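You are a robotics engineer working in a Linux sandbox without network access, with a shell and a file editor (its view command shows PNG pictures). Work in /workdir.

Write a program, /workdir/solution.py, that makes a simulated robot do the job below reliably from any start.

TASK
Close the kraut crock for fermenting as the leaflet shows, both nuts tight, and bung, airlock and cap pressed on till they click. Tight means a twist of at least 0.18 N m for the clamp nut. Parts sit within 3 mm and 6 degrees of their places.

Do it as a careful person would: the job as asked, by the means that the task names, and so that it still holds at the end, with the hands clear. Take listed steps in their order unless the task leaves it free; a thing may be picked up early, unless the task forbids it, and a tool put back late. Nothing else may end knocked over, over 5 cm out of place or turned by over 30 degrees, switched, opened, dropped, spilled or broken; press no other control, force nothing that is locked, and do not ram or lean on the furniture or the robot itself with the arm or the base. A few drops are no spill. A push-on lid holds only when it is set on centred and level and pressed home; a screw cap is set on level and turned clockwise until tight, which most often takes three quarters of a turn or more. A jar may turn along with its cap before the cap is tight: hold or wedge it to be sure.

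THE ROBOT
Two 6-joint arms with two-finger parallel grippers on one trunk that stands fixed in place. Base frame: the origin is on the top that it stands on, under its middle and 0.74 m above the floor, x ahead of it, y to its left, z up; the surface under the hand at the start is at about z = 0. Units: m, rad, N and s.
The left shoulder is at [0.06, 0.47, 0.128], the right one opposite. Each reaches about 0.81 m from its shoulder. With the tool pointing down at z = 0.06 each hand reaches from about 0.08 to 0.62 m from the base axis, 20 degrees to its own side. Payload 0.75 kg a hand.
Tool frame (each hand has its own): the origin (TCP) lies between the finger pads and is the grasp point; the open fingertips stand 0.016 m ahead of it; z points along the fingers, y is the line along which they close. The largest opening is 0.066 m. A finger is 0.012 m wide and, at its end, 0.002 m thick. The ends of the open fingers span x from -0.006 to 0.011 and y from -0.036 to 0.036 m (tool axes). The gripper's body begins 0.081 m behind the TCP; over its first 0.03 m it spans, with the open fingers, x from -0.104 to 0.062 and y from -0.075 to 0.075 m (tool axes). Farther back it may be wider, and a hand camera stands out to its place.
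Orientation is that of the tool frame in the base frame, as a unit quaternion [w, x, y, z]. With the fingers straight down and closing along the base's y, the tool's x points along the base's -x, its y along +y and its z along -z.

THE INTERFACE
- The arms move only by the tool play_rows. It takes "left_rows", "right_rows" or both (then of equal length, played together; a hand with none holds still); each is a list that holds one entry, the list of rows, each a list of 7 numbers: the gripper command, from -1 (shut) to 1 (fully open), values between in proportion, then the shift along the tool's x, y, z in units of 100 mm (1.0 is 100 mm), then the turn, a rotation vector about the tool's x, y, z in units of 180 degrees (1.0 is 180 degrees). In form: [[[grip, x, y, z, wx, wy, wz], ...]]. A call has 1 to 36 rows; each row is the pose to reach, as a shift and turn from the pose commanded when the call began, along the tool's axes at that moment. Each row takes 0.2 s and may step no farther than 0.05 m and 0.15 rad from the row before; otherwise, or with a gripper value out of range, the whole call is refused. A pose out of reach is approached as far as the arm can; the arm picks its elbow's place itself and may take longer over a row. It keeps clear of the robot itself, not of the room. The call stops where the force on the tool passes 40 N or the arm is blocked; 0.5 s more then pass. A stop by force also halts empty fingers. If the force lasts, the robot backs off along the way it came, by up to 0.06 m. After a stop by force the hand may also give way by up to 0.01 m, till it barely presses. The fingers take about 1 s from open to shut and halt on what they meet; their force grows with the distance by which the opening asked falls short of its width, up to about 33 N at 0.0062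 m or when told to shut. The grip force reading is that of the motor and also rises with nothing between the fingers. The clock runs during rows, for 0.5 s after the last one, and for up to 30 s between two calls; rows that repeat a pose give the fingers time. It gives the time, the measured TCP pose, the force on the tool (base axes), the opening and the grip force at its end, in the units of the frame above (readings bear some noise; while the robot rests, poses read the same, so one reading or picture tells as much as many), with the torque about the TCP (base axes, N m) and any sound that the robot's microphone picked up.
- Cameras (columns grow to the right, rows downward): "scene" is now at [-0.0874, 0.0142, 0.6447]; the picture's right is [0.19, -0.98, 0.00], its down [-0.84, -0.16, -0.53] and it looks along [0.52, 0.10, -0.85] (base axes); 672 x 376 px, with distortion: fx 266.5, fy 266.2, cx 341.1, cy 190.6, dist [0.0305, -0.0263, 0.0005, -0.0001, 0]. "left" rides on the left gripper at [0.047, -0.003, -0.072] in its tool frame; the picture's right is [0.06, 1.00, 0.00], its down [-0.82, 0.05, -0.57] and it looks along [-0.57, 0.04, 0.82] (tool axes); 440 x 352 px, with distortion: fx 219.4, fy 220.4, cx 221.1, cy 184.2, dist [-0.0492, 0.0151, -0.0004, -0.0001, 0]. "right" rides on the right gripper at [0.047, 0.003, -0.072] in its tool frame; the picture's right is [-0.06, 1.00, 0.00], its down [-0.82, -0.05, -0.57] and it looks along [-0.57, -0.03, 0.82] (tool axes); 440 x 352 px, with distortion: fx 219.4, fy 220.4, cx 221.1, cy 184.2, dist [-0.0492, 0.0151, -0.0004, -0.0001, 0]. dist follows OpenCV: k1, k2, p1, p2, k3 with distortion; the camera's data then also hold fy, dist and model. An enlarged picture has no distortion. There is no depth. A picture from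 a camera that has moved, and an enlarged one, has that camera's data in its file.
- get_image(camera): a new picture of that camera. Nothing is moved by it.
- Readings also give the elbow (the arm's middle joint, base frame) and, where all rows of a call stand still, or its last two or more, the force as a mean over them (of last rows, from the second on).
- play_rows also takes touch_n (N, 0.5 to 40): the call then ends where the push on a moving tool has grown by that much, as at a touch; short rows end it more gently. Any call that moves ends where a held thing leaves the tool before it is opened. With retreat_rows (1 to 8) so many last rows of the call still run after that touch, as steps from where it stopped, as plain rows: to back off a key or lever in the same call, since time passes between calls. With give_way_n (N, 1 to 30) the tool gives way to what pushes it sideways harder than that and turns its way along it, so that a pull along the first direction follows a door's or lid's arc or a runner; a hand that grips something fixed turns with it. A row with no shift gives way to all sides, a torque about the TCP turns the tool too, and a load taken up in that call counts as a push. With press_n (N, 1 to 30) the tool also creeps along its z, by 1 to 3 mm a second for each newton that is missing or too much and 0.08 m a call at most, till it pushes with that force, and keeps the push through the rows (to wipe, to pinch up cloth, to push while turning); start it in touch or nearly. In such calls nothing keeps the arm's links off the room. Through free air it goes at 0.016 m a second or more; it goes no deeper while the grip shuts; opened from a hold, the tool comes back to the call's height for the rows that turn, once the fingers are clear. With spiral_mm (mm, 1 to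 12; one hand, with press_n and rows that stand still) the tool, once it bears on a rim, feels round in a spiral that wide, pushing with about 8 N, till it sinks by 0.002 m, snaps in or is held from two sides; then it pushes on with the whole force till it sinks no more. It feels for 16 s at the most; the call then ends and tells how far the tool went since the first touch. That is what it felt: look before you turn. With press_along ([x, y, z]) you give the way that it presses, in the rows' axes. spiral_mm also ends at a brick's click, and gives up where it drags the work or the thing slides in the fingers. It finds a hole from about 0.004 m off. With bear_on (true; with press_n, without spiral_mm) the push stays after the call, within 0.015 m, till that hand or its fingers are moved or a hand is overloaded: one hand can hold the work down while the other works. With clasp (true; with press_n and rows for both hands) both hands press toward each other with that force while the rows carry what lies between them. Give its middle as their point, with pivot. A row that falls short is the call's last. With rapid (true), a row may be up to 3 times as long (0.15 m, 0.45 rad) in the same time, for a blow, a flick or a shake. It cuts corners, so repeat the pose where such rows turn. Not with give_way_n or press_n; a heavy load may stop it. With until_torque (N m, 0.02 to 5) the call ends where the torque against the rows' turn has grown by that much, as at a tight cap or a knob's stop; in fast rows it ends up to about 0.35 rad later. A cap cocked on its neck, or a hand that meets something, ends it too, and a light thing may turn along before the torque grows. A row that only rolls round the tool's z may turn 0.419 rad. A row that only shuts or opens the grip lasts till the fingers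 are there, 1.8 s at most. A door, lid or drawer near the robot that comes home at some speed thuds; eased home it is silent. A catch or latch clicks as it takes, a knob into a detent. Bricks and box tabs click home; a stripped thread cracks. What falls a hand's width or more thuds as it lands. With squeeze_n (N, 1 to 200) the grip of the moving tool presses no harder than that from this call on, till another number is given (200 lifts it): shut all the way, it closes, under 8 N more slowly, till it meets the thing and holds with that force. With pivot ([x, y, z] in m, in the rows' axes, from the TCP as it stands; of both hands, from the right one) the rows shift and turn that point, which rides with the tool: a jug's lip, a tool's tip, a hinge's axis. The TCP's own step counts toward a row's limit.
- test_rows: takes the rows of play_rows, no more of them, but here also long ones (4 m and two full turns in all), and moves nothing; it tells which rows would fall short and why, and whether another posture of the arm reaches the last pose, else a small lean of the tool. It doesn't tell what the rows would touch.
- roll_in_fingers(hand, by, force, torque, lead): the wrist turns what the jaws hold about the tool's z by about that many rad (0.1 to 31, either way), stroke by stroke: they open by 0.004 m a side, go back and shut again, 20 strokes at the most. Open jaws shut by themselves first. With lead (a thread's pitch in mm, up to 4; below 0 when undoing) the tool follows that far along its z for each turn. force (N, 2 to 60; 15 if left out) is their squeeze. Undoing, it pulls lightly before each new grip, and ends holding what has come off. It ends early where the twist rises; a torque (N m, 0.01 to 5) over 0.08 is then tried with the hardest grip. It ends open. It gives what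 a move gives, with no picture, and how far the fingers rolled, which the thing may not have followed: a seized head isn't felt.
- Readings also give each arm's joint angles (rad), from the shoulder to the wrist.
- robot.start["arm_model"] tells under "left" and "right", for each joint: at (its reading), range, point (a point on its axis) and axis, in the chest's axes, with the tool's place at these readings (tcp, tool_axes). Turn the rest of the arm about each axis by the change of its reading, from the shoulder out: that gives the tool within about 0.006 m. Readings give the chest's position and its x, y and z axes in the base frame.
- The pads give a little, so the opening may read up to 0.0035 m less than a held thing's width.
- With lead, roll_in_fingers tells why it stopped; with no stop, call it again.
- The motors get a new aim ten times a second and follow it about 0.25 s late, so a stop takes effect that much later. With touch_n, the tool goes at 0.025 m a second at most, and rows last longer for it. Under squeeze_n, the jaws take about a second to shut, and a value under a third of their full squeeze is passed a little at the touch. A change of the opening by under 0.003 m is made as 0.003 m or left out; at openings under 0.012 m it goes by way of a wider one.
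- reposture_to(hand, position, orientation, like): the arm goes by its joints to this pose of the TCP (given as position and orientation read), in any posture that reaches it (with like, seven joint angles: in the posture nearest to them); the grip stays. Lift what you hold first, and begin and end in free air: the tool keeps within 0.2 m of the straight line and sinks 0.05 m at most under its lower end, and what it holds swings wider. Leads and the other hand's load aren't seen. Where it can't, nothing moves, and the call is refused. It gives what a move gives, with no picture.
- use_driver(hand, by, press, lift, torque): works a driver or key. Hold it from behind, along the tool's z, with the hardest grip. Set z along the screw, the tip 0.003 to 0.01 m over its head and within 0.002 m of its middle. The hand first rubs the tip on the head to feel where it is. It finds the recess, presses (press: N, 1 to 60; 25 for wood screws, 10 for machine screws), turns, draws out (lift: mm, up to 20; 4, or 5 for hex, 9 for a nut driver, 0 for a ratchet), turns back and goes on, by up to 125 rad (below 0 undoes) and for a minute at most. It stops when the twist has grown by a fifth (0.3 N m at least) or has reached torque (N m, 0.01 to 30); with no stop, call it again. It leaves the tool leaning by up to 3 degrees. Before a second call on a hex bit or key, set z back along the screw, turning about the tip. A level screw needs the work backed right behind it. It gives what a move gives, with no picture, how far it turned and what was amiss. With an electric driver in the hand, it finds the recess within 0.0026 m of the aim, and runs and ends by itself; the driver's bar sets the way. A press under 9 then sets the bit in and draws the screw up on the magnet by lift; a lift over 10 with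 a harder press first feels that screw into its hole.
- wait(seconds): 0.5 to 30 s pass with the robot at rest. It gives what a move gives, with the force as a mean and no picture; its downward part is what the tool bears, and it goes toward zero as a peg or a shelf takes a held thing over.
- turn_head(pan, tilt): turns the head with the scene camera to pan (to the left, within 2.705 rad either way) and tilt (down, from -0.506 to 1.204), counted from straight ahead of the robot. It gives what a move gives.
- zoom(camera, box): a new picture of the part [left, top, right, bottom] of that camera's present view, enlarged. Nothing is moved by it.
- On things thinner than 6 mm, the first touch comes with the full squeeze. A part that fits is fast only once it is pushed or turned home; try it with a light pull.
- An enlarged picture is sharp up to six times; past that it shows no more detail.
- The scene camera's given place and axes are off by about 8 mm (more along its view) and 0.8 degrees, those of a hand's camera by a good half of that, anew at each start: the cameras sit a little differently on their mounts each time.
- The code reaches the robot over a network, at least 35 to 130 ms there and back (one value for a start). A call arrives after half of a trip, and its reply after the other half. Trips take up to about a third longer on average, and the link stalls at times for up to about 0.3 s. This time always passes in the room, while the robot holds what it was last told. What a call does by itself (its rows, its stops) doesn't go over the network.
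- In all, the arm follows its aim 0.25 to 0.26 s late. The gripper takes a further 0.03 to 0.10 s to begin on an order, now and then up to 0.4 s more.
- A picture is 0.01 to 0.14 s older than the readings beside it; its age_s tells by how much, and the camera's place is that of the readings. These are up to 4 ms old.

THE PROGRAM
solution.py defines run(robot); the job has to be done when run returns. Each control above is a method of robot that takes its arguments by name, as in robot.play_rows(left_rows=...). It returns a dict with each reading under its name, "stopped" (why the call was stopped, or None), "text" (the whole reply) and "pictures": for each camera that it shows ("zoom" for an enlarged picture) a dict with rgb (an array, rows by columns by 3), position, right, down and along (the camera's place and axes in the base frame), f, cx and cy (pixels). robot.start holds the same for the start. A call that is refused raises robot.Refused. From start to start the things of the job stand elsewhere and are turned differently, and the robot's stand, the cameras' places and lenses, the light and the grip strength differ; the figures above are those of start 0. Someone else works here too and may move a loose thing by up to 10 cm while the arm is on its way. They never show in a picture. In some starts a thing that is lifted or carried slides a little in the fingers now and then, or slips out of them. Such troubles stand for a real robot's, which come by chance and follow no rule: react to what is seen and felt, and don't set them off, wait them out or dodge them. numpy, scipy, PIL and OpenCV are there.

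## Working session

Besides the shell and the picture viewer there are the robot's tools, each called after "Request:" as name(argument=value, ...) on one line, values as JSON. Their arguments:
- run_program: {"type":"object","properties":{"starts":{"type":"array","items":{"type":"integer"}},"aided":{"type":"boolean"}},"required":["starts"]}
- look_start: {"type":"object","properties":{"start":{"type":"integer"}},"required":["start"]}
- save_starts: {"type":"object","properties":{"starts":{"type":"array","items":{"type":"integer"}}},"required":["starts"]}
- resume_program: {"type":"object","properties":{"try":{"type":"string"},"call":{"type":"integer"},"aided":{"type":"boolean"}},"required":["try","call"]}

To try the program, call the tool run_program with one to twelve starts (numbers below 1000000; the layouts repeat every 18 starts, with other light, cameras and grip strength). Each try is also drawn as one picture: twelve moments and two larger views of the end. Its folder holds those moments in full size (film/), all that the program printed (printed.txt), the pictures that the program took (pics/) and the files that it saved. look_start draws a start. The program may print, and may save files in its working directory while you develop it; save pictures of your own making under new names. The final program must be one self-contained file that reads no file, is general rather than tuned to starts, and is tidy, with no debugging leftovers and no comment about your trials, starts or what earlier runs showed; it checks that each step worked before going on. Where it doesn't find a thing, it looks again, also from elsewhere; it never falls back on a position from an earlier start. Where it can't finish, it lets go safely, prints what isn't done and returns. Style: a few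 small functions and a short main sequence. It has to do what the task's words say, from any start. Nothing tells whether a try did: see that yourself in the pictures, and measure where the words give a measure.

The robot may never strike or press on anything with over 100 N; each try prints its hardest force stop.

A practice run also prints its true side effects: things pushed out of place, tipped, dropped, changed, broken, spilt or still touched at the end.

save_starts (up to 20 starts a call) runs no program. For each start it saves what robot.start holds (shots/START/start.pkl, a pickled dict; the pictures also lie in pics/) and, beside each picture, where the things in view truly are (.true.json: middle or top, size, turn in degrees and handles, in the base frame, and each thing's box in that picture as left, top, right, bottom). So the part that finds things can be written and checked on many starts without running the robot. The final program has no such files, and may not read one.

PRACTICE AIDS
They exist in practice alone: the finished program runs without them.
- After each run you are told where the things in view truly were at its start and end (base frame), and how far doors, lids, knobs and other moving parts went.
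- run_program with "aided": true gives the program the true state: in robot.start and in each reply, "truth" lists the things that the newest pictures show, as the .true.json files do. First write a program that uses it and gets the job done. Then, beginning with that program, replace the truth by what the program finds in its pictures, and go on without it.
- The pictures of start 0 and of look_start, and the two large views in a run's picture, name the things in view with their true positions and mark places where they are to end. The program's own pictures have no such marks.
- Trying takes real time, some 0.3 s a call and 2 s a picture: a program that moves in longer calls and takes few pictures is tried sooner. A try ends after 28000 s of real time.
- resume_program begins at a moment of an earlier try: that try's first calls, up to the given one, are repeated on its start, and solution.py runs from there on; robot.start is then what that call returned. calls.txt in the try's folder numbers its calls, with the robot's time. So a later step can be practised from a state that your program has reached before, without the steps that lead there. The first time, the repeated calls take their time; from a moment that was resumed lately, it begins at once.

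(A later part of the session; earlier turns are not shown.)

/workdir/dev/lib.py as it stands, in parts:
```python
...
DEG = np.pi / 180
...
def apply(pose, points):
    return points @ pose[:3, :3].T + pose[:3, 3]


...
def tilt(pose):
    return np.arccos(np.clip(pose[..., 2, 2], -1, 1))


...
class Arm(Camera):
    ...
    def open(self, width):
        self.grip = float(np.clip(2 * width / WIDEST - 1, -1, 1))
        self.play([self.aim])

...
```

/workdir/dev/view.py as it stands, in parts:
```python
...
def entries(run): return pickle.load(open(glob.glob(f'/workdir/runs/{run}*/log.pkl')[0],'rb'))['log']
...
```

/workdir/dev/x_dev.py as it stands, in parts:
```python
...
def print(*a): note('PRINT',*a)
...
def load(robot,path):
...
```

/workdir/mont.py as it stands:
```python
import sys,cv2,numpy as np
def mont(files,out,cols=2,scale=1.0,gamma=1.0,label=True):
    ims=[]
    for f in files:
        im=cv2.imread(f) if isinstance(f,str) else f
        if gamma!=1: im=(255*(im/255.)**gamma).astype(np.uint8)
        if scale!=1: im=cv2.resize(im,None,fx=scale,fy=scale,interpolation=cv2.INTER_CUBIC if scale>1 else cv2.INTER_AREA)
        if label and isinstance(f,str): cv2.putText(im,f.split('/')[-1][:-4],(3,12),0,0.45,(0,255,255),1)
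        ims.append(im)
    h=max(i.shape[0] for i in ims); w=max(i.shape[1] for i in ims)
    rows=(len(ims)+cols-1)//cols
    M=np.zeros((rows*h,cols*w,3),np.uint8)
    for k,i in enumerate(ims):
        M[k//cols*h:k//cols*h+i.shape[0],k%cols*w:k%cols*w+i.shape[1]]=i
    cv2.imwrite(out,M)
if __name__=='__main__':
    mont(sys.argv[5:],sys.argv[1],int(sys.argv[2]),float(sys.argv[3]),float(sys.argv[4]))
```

```bash
cd /workdir && for s in 0 7 10; do echo "--- $s"; sed -n '/saved stone2/,$p' runs/028_start$s/notes.txt | cut -c1-190 | head -60; done
```

```text
--- 0
[237] == saved stone2
[256] picked seal left cost 0.6 lean 0 w 7.4 [ 2.8  0.4  0.8  0.   0.2 -1.3]
[261]  sight seal l 0.63 0.85 [  0.4  -1.4 136.6] tilt 0.6 true [  0.5  -1.9 137. ] 0
[263]  sight seal l 0.62 0.88 [  0.4  -1.1 135.8] tilt 1.0 true [  0.3  -1.  136. ] 0
[273]  sight seal l 0.6 0.75 [  0.1  -1.1 120.8] tilt 1.6 true [  0.3  -1.  121. ] 2
[273] misfit seal [1.1 2.1 1.6]
[273] == saved seal
[292] picked lid right cost 2.0 lean 0 w 43.2 [ 0.2  1.2 -0.   0.3 -0.4 -0.3]
[315] picked lid left cost 0.5 lean 9 w 43.0 [-0.8 -1.2  0.9 -0.2  0.2 -0.3]
[320]  sight lid l 0.94 0.82 [  1.4  -1.1 179.3] tilt 0.6 true [  1.2  -0.7 180. ] 1
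[323]  sight lid l 0.95 0.85 [  0.1   1.4 171.4] tilt 0.2 true [  0.7   1.2 171. ] 0
[335]  sight lid l 0.9 0.88 [ -0.8   0.9 135.9] tilt 0.4 true [ -1.   -0.3 136. ] 0
[335] misfit lid [1.2 0.4 0.5]
[335] == saved lid
[354] PRINT bung: the bung is not seen in the fingers
[384] PRINT bung: the bung is not seen in the fingers
[413] PRINT bung: the bung is not seen in the fingers
[447] PRINT bung: the bung is not seen in the fingers
[480] PRINT bung: the bung is not seen in the fingers
[510] PRINT bung: the bung is not seen in the fingers
[510] EXC (Trouble('gave up on the bung'), ['attempt'])
[510] == saved exc
--- 7
[188] == saved stone2
[206] picked seal left cost 0.6 lean 1 w 7.2 [-1.8 -0.7  0.2  0.3  0.2  1.4]
[211]  sight seal l 0.46 0.74 [ -0.7  -0.3 132.4] tilt 0.5 true [ -1.  -1. 133.] 1
[213]  sight seal l 0.46 0.74 [ -0.8  -0.5 131. ] tilt 1.1 true [ -1.  -1. 132.] 1
[220]  sight seal l 0.55 0.71 [  0.2   0.4 118.9] tilt 0.2 true [ -0.  -0. 119.] 0
[220] misfit seal [0.4 0.2 0.2]
[220] == saved seal
[239] picked lid right cost 2.7 lean 0 w 43.2 [ 0.1 -0.3  0.3  0.1  0.2 -0. ]
[260] picked lid left cost 1.1 lean 19 w 43.0 [-0.3  0.5 -0.3  0.1  0.3  0.1]
[265]  sight lid l 0.9 0.83 [  1.9  -0.1 178.9] tilt 1.6 true [ -1.  -2. 183.] 1
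[268]  sight lid l 0.89 0.81 [ -1.2   1.9 169.2] tilt 0.6 true [ -4.   -0.1 173. ] 1
[274]  sight lid l 0.9 0.81 [ -0.4   0.9 163.5] tilt 0.3 true [ -3.   -1.1 168. ] 0
[283] PRINT lid: the lid is not seen at the crock
[291] PRINT lid: the crock is not to be seen
[294] PRINT lid: the crock is not to be seen
[297] PRINT lid: the crock is not to be seen
[300] PRINT lid: the crock is not to be seen
[303] PRINT lid: the crock is not to be seen
[303] EXC (Trouble('gave up on the lid'), ['attempt'])
[303] == saved exc
--- 10
[204] == saved stone2
[225] picked seal left cost 0.6 lean 1 w 7.1 [ 0.6 -0.6 -1.7 -0.8  0.8 -0.6]
[230]  sight seal l 0.79 0.83 [ -0.8   0.4 133.6] tilt 1.1 true [ -1.4  -0.1 134. ] 0
[233]  sight seal l 0.77 0.8 [ -0.6   1.3 129.7] tilt 0.2 true [ -0.8   0.7 130. ] 1
[243]  sight seal l 0.76 0.8 [ -0.6  -0.1 118.6] tilt 0.4 true [ -0.7  -0.8 119. ] 0
[243] misfit seal [ 0.6 -0.1  0.4]
[243] == saved seal
[263] picked lid right cost 1.6 lean 1 w 43.2 [ 1.6 -0.7  0.4 -0.1 -0.2 -0.3]
[286] picked lid left cost 0.0 lean 1 w 43.2 [ 0.7 -0.  -0.5  0.   0.3 -0.1]
[290]  sight lid l 0.95 0.85 [  0.2   0.1 181.4] tilt 1.3 true [  0.6   2.2 183. ] 1
[293]  sight lid l 0.96 0.84 [ -1.2   0.2 171.2] tilt 0.8 true [ -0.9   2.1 173. ] 1
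[301]  sight lid l 0.96 0.83 [ -1.9  -1.  133.2] tilt 0.3 true [ -0.8   0.7 136. ] 0
[301] misfit lid [ 2.1 -2.3  0.3]
[301] == saved lid
[321] picked bung left cost 2.1 lean 20 w 21.9 [-0.3  0.3  0.3 -0.1  0.3 -0.2]
[326]  sight bung l 0.8 0.83 [ -3.4   0.1 173. ] tilt 0.6 true [ -1.6   2.7 176. ] 1
[329]  sight bung l 0.9 0.84 [ -2.2  -0.1 170.8] tilt 4.2 true [ -0.9   2.1 174. ] 1
[335]  sight bung l 0.92 0.83 [ -3.   -1.  160.3] tilt 0.8 true [ -1.5   1.3 163. ] 3
[343] bung [ 0.   0.2 14.7] F [-8.7 10.8 -8.4] lag [-1  0 -1  3  2  4] [([412, 152, 164], -95, 2)]
[343] lean 21.93
[345] lower [-0.4  0.5  7.7] F [-18.2  21.8  -7.7] lag [-1 24 -2  0  1  3] [([412, 152, 156], -95, 3)]
[347] press0 [0.  0.2 5.3] F [ 12.4 -15.6  11.1] lag [ 1 11  1 -4  0 -6] [([411, 152, 154], -95, 2)]
[349] press5 [-0.6  0.1  0.6] F [  9.9 -12.8  18.6] lag [ 1 41 -3 -8  5 -4] [([411, 152, 150], -95, 2)]
[351] press10 [-0.5  0.1  0.5] F [-12.9  15.1   9.3] lag [ 0 57  3 -9  1 -3] [([411, 152, 150], -95, 2)]
[353] press15 [-0.6  0.2  0.3] F [ 6.7 -8.8 30.2] lag [  2  72   6 -15  -2  -2] [([411, 152, 150], -95, 2)]
[355] press20 [-0.6  0.2  0.2] F [-4.2  3.2 29.1] lag [  1  86  14 -16  -8  -3] [([411, 152, 150], -95, 2)]
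[357] press25 [-0.6  0.1  0.2] F [-15.9  17.3  27.3] lag [  1  97  25 -19 -17  -6] [([411, 152, 150], -95, 2)]
[358] STOP stopped in row 3 (left hand): the force on the tool passed its limit at 45 N (the readings are from after the 
[363]  sight bung l 0.89 0.85 [ -2.4  -1.3 147. ] tilt 0.5 true [ -1.5   1.3 150. ] 0
[363] misfit bung [0.5 1.3 0.1]
[363] == saved bung
[382] picked cup right cost 8.6 lean 22 w 31.8 [ 1.1 -0.1 -0.2 -0.8 -0.2 -0.5]
[403] picked cup left cost 5.7 lean 45 w 31.8 [ 0.7 -0.3 -1.4 -0.6 -0.3  0.2]
[409]  sight cup l 0.76 0.82 [ -3.5  -1.2 200.4] tilt 0.2 true [ -2.2   0.6 203. ] 1
[411]  sight cup l 0.76 0.83 [ -3.3  -1.1 200.8] tilt 0.3 true [ -2.2   0.6 203. ] 1
[417] cup [-0.5  0.2 24.3] F [-1.8  0.2 -3.3] lag [ 0 -2 10  0 -6  7] [([412, 153, 196], 31, 1)]
[417] lean 44.9
[419] lower [-1.1  0.8 18.5] F [ 4.1 -1.1  7.5] lag [-1 33  2 -2  3  2] [([413, 152, 190], 31, 0)]
[421] press0 [0.1 0.6 4.4] F [15.4 -5.9  6.7] lag [  0  -1  16   5 -10  13] [([412, 152, 176], 31, 0)]
[423] press5 [0.4 0.4 3.3] F [-2.2  2.2 10.6] lag [ -2  32  18  17 -10  11] [([412, 152, 175], 31, 1)]
[424] SOUND heard: snap
[425] press10 [0.6 0.3 1.9] F [ 2.7  1.6 18.8] lag [ -2  47  18  25 -10  10] [([412, 152, 174], 31, 1)]
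[426] SOUND heard: snap
[427] press15 [ 1.  -0.3  0.9] F [ 6.1 -0.7 25.4] lag [ -3  63  17  31 -12   8] [([411, 152, 173], 31, 0)]
[429] press20 [ 1.1 -0.2  0.8] F [-6.6  5.9 26.7] lag [ -3  77  21  39 -15   5] [([411, 152, 173], 31, 0)]
[431] press25 [ 1.4 -0.2  0.6] F [ 6.8  0.9 38.8] lag [ -4  91  25  49 -19   7] [([411, 152, 173], 31, 0)]
[432] STOP stopped in row 5 (left hand): the force on the tool passed its limit at 40 N (the readings are from after the 
[437]  sight cup l 0.87 0.8 [ -2.3  -1.1 170.2] tilt 0.3 true [ -1.4  -0.1 173. ] 0
[437] misfit cup [0.5 1.3 0.4]
[437] == saved cup
[455] picked bell right cost 1.9 lean 10 w 20.7 [ 1.   0.7 -0.2  0.4 -0.9 -0.4]
[476] picked bell left cost 0.1 lean 1 w 21.1 [-0.2 -0.5  0.9 -0.4 -0.7 -0.1]
[481]  sight bell l 0.88 0.81 [ -3.   -0.1 230.9] tilt 0.7 true [ -1.5   1.3 233. ] 1
[484]  sight bell l 0.86 0.8 [ -2.4  -0.8 225.7] tilt 0.3 true [ -0.8   0.7 228. ] 0
[494]  sight bell l 0.86 0.83 [ -2.9  -1.3 180.3] tilt 1.1 true [ -1.4  -0.1 183. ] 0
[494] misfit bell [0.6 0.8 0.7]
[494] == saved bell
[512] picked cap right cost 1.6 lean 0 w 38.8 [ 0.9  0.2  0.3 -0.7 -0.   0.6]
[535] picked cap left cost 0.1 lean 1 w 38.8 [-0.7  0.5 -1.6 -0.8 -0.4 -0.1]
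[539]  sight cap l 0.84 0.82 [ -3.7  -0.9 220.9] tilt 3.3 true [ -1.5   1.3 223. ] 0
```

```bash
cd /workdir && sed -n '/saved bell/,$p' runs/028_start10/notes.txt | cut -c1-190 | tail -16; cat > tmp/r3.py <<'E'
import sys; sys.path.insert(0,'dev')
from util import *
import view
np.set_printoptions(precision=1)
for run in sys.argv[1:]:
    L=[e for e in view.entries(run) if e['tag']=='sight']
    for a,b in zip(L[::2],L[1::2]):
        t=[x for x in a['truth'] if x['name']=='kraut crock']
        top=np.array([0,0,.13]); A,B=apply(a['poses'][0],top),apply(b['poses'][0],top)
        print(run[-2:],a['call'],a['kinds'][-1],'arm',(A-(*t[0]['centre'][:2],.13))*1e3,'head',(B-(*t[0]['centre'][:2],.13))*1e3,'tilt %.1f %.1f'%(tilt(a['poses'][0])/DEG,tilt(b['poses'][0])/DEG)) if t and a['call']%2 else 0
E
python3 tmp/r3.py 028_start0 028_start7 028_start10; python3 dev/view.py 028_start0 3 1 354 384 | tail -1
```

```text
[543]  sight cap l 0.91 0.82 [ -3.   -1.  214.9] tilt 1.9 true [ -1.5   1.3 217. ] 4
[550] cap [-0.3  0.1 11.6] F [-3.2  2.7 -5.5] lag [-1 -1  4  4 -4 -1] [([411, 153, 211], -161, 2)]
[550] lean 2.45
[552] lower [ 0.8 -0.5  6.1] F [-14.   12.5  -3.7] lag [-2 24  9  4 -8 -2] [([412, 152, 206], -160, 3)]
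[553] SOUND heard: pop
[554] press0 [ 0.9 -0.7  1.3] F [ 16.4 -15.3  11.8] lag [-2 -5 12  3 -6 -2] [([412, 152, 201], -160, 1)]
[555] SOUND heard: snap
[556] press5 [ 0.5 -0.  -0.4] F [-6.9  7.   4.2] lag [-2 29 17  3 -6 -2] [([412, 153, 200], -159, 0)]
[558] press10 [ 0.7  0.  -0.6] F [10.2 -9.2 27.5] lag [-2 47 19  2 -3 -2] [([412, 153, 200], -159, 0)]
[560] press15 [ 0.6 -0.  -0.8] F [ 2.9 -2.4 27.1] lag [-3 62 24  4 -5 -1] [([412, 153, 200], -159, 0)]
[562] press20 [ 0.2  0.  -3.5] F [-5.9  5.2 23.6] lag [-2 76 23  4 -1 -3] [([412, 153, 200], -158, 0)]
[564] press25 [  0.9  -0.3 -14. ] F [ 0.3  0.3 27.5] lag [ -3  72  24   3  -1 -10] [([412, 153, 200], -153, 0)]
[566] press30 [  0.1   0.2 -35.9] F [ 4.6 -3.5 21.7] lag [-3 49 15  5 -1 -6] [([411, 153, 200], -152, 0)]
[571]  sight cap l 0.91 0.82 [ -2.6  -1.3 199. ] tilt 0.5 true [ -1.4  -0.1 201. ] 0
[571] misfit cap [0.1 1.3 0.9]
[571] == saved cap
t0 85 grid arm [ 5.9 -2.9  0.2] head [ 5.3 -2.8 -0.1] tilt 0.2 0.1
t0 99 grid arm [ 5.3 -2.5  0.7] head [ 4.8 -2.6  0.4] tilt 1.0 0.8
t0 161 stone arm [ 5.7 -3.   0.2] head [ 5.5 -3.1 -0.2] tilt 0.4 0.3
t0 175 stone arm [ 5.1 -2.8  0.4] head [ 5.2 -2.8 -0.2] tilt 0.2 0.2
t0 223 stone arm [ 6.2 -1.6 -1.1] head [ 5.3 -2.1 -1.1] tilt 1.0 0.5
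t0 237 stone arm [ 6.7 -3.1 -0.7] head [ 5.3 -3.  -0.5] tilt 0.5 0.2
t0 261 seal arm [ 6.4 -2.8  1.5] head [ 5.9 -2.5  0.2] tilt 0.6 0.5
t0 263 seal arm [ 5.7 -3.   0.9] head [ 5.8 -2.3 -0.9] tilt 0.5 0.5
t0 273 seal arm [ 5.4 -3.1  0.7] head [ 5.8 -2.1 -1.1] tilt 0.6 0.6
t0 323 lid arm [ 6.8 -2.5 -1.4] head [ 6.6 -2.1 -1.9] tilt 0.5 0.5
t0 335 lid arm [ 7.3 -3.1 -0.6] head [ 6.9 -2.9 -0.7] tilt 0.9 0.7
t7 87 grid arm [11.5 -1.5  0.4] head [10.8 -1.8  0.2] tilt 0.1 0.2
t7 125 stone arm [12.  -2.   0.1] head [10.9 -2.1  0.2] tilt 0.1 0.4
t7 133 stone arm [11.9 -1.5  0.5] head [10.6 -1.9  0.8] tilt 0.3 0.6
t7 143 stone arm [11.3 -2.1  0.8] head [10.5 -2.2  0.7] tilt 0.7 0.6
t7 177 stone arm [11.5 -1.4  1.3] head [10.7 -1.8  1. ] tilt 0.2 0.5
t7 211 seal arm [12.9 -2.2  0.5] head [11.3 -2.4  1.1] tilt 0.3 0.2
t7 213 seal arm [11.7 -1.6  2.9] head [10.6 -1.6  2.5] tilt 0.7 0.7
t7 265 lid arm [ 9.1 -3.3  5.8] head [ 8.4 -3.4  5.4] tilt 0.6 0.8
t7 283 lid arm [ 6.9 -1.7  3.9] head [ 8.3 -3.3  4.2] tilt 0.7 0.8
10 83 grid arm [-1.8  1.   1.6] head [-3.   1.2  1.1] tilt 0.1 0.1
10 97 grid arm [-3.3  2.3  1.1] head [-4.   1.7  0.5] tilt 1.5 1.3
10 121 stone arm [-2.9  2.4  1.1] head [-3.2  1.9  0.5] tilt 0.5 0.2
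10 143 stone arm [-3.   2.   0.8] head [-3.5  1.4  0.5] tilt 0.4 0.3
10 167 stone arm [-2.3  1.3  0.7] head [-2.8  1.5  0.3] tilt 0.4 0.1
10 181 stone arm [-2.6  2.4  1.3] head [-3.5  2.1  0.6] tilt 0.7 0.7
10 195 stone arm [-2.6  1.4  0.9] head [-3.4  1.6  0.2] tilt 1.4 0.7
10 233 seal arm [-2.8  2.2  0.7] head [-4.2  2.1  0.5] tilt 0.2 0.5
10 243 seal arm [-3.   1.8  2.1] head [-4.6  1.4  1.5] tilt 0.5 0.8
10 293 lid arm [-4.5  0.7  1.6] head [-5.5  0.7  1.7] tilt 0.1 0.3
10 301 lid arm [-5.7  0.9  3.4] head [-6.8  0.9  3.7] tilt 0.7 0.9
10 329 bung arm [-4.6  0.5  2.2] head [-6.   0.8  2.7] tilt 0.7 0.8
10 335 bung arm [-5.4  0.2  2.8] head [-6.3  0.7  3. ] tilt 0.5 0.7
10 363 bung arm [-5.2  0.7  2.3] head [-5.9  1.1  2.6] tilt 0.7 0.7
10 409 cup arm [-4.1  2.3  2.2] head [-5.3  1.5  2.7] tilt 0.4 0.5
10 411 cup arm [-4.8  1.7  2.2] head [-6.2  0.9  2.9] tilt 0.4 0.5
10 437 cup arm [-4.7  2.9  1.8] head [-6.2  1.6  3.2] tilt 0.4 0.6
10 481 bell arm [-4.2  1.9  2.5] head [-5.3  1.4  3. ] tilt 0.3 0.5
10 539 cap arm [-3.7  2.   2.4] head [-5.4  1.4  3.3] tilt 0.8 0.7
10 543 cap arm [-5.1  1.7  2.1] head [-6.4  1.1  3. ] tilt 0.7 0.7
10 571 cap arm [-3.9  1.2  3. ] head [-5.5  0.8  3.6] tilt 0.5 0.5
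```

View /workdir/tmp/a.png

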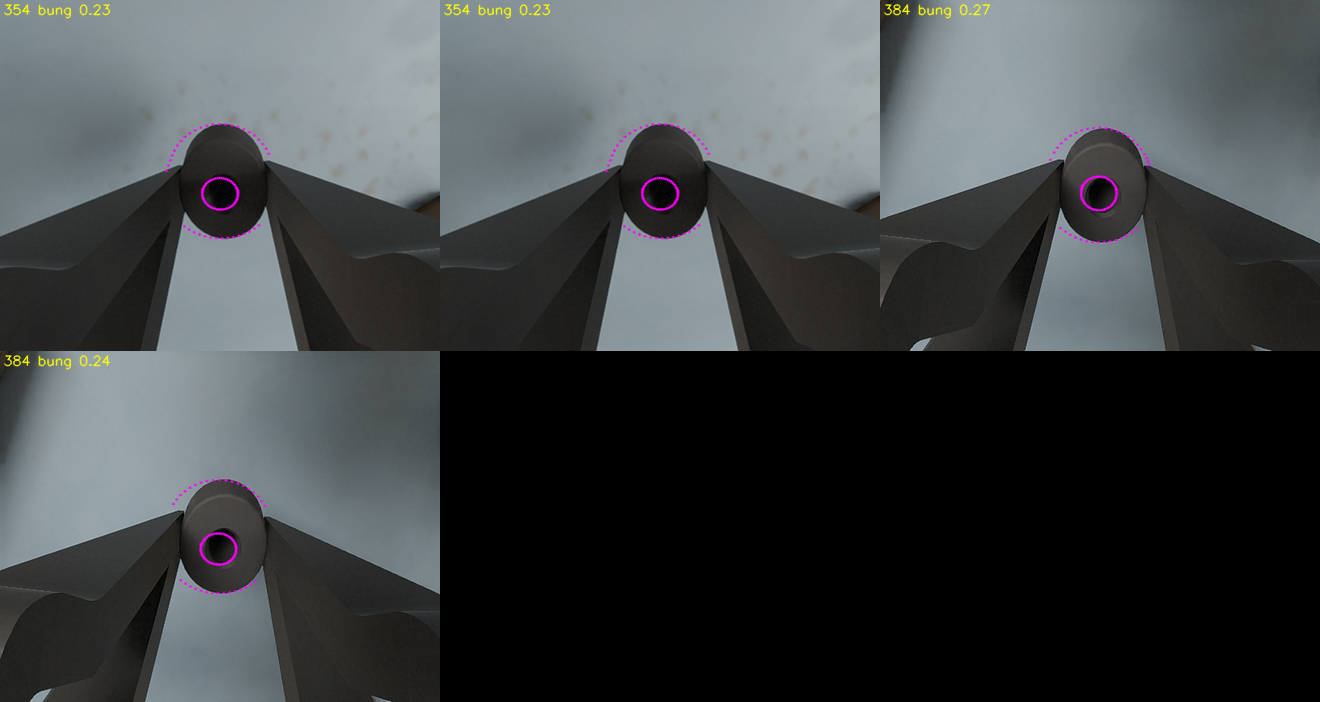

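```bash
cd /workdir && python3 - <<'E'
import pickle
d=pickle.load(open('runs/028_start10/log.pkl','rb'))
for m in d['moves']:
    if m['call'] in (424,426,553,555): print(m['call'],m.get('rows'),[l for l in m['reply']['text'].split('\n') if not l.startswith(('left_','right_','chest','head'))],[k for k in m['reply'] if not k.startswith(('left_','right_'))])
print([t for t in d['log'][-1]['truth'] if t['name'] in('dust cap','airlock cup','rubber bung','airlock bell')])
E
python3 dev/view.py 028_start10 2 1 437r 571r 571
```

```text
424 5 ['clock: 691.5', "left joints allow a turn about the tool's z of: [4.189, -1.745]", 'heard: snap', 'stops so far: 1, the hardest at 45 N'] ['stopped', 'text', 'clock', "left joints allow a turn about the tool's z of", 'chest position', 'chest axes', 'head pan, tilt', 'heard', 'stops so far', 'truth']
426 5 ['clock: 693.3', "left joints allow a turn about the tool's z of: [4.189, -1.745]", 'heard: snap', 'stops so far: 1, the hardest at 45 N'] ['stopped', 'text', 'clock', "left joints allow a turn about the tool's z of", 'chest position', 'chest axes', 'head pan, tilt', 'heard', 'stops so far', 'truth']
553 6 ['clock: 892.6', "left joints allow a turn about the tool's z of: [3.142, -2.967]", 'heard: pop', 'stops so far: 2, the hardest at 45 N'] ['stopped', 'text', 'clock', "left joints allow a turn about the tool's z of", 'chest position', 'chest axes', 'head pan, tilt', 'heard', 'stops so far', 'truth']
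555 7 ['clock: 894.8', "left joints allow a turn about the tool's z of: [3.142, -2.967]", 'heard: snap', 'stops so far: 2, the hardest at 45 N'] ['stopped', 'text', 'clock', "left joints allow a turn about the tool's z of", 'chest position', 'chest axes', 'head pan, tilt', 'heard', 'stops so far', 'truth']
[{'name': 'airlock bell', 'centre': [0.413, 0.154, 0.184], 'size': [0.022, 0.022, 0.029], 'yaw': -51.0, 'tilt': 0, 'foot_top_z': [0.169, 0.198]}, {'name': 'rubber bung', 'centre': [0.412, 0.153, 0.15], 'size': [0.03, 0.03, 0.023], 'yaw': -92.0, 'tilt': 0, 'foot_top_z': [0.138, 0.161]}, {'name': 'airlock cup', 'centre': [0.412, 0.153, 0.174], 'size': [0.033, 0.033, 0.059], 'yaw': 35.0, 'tilt': 0, 'foot_top_z': [0.144, 0.203]}, {'name': 'dust cap', 'centre': [0.412, 0.153, 0.201], 'size': [0.04, 0.04, 0.011], 'yaw': -151.0, 'tilt': 0, 'foot_top_z': [0.196, 0.207]}]
```

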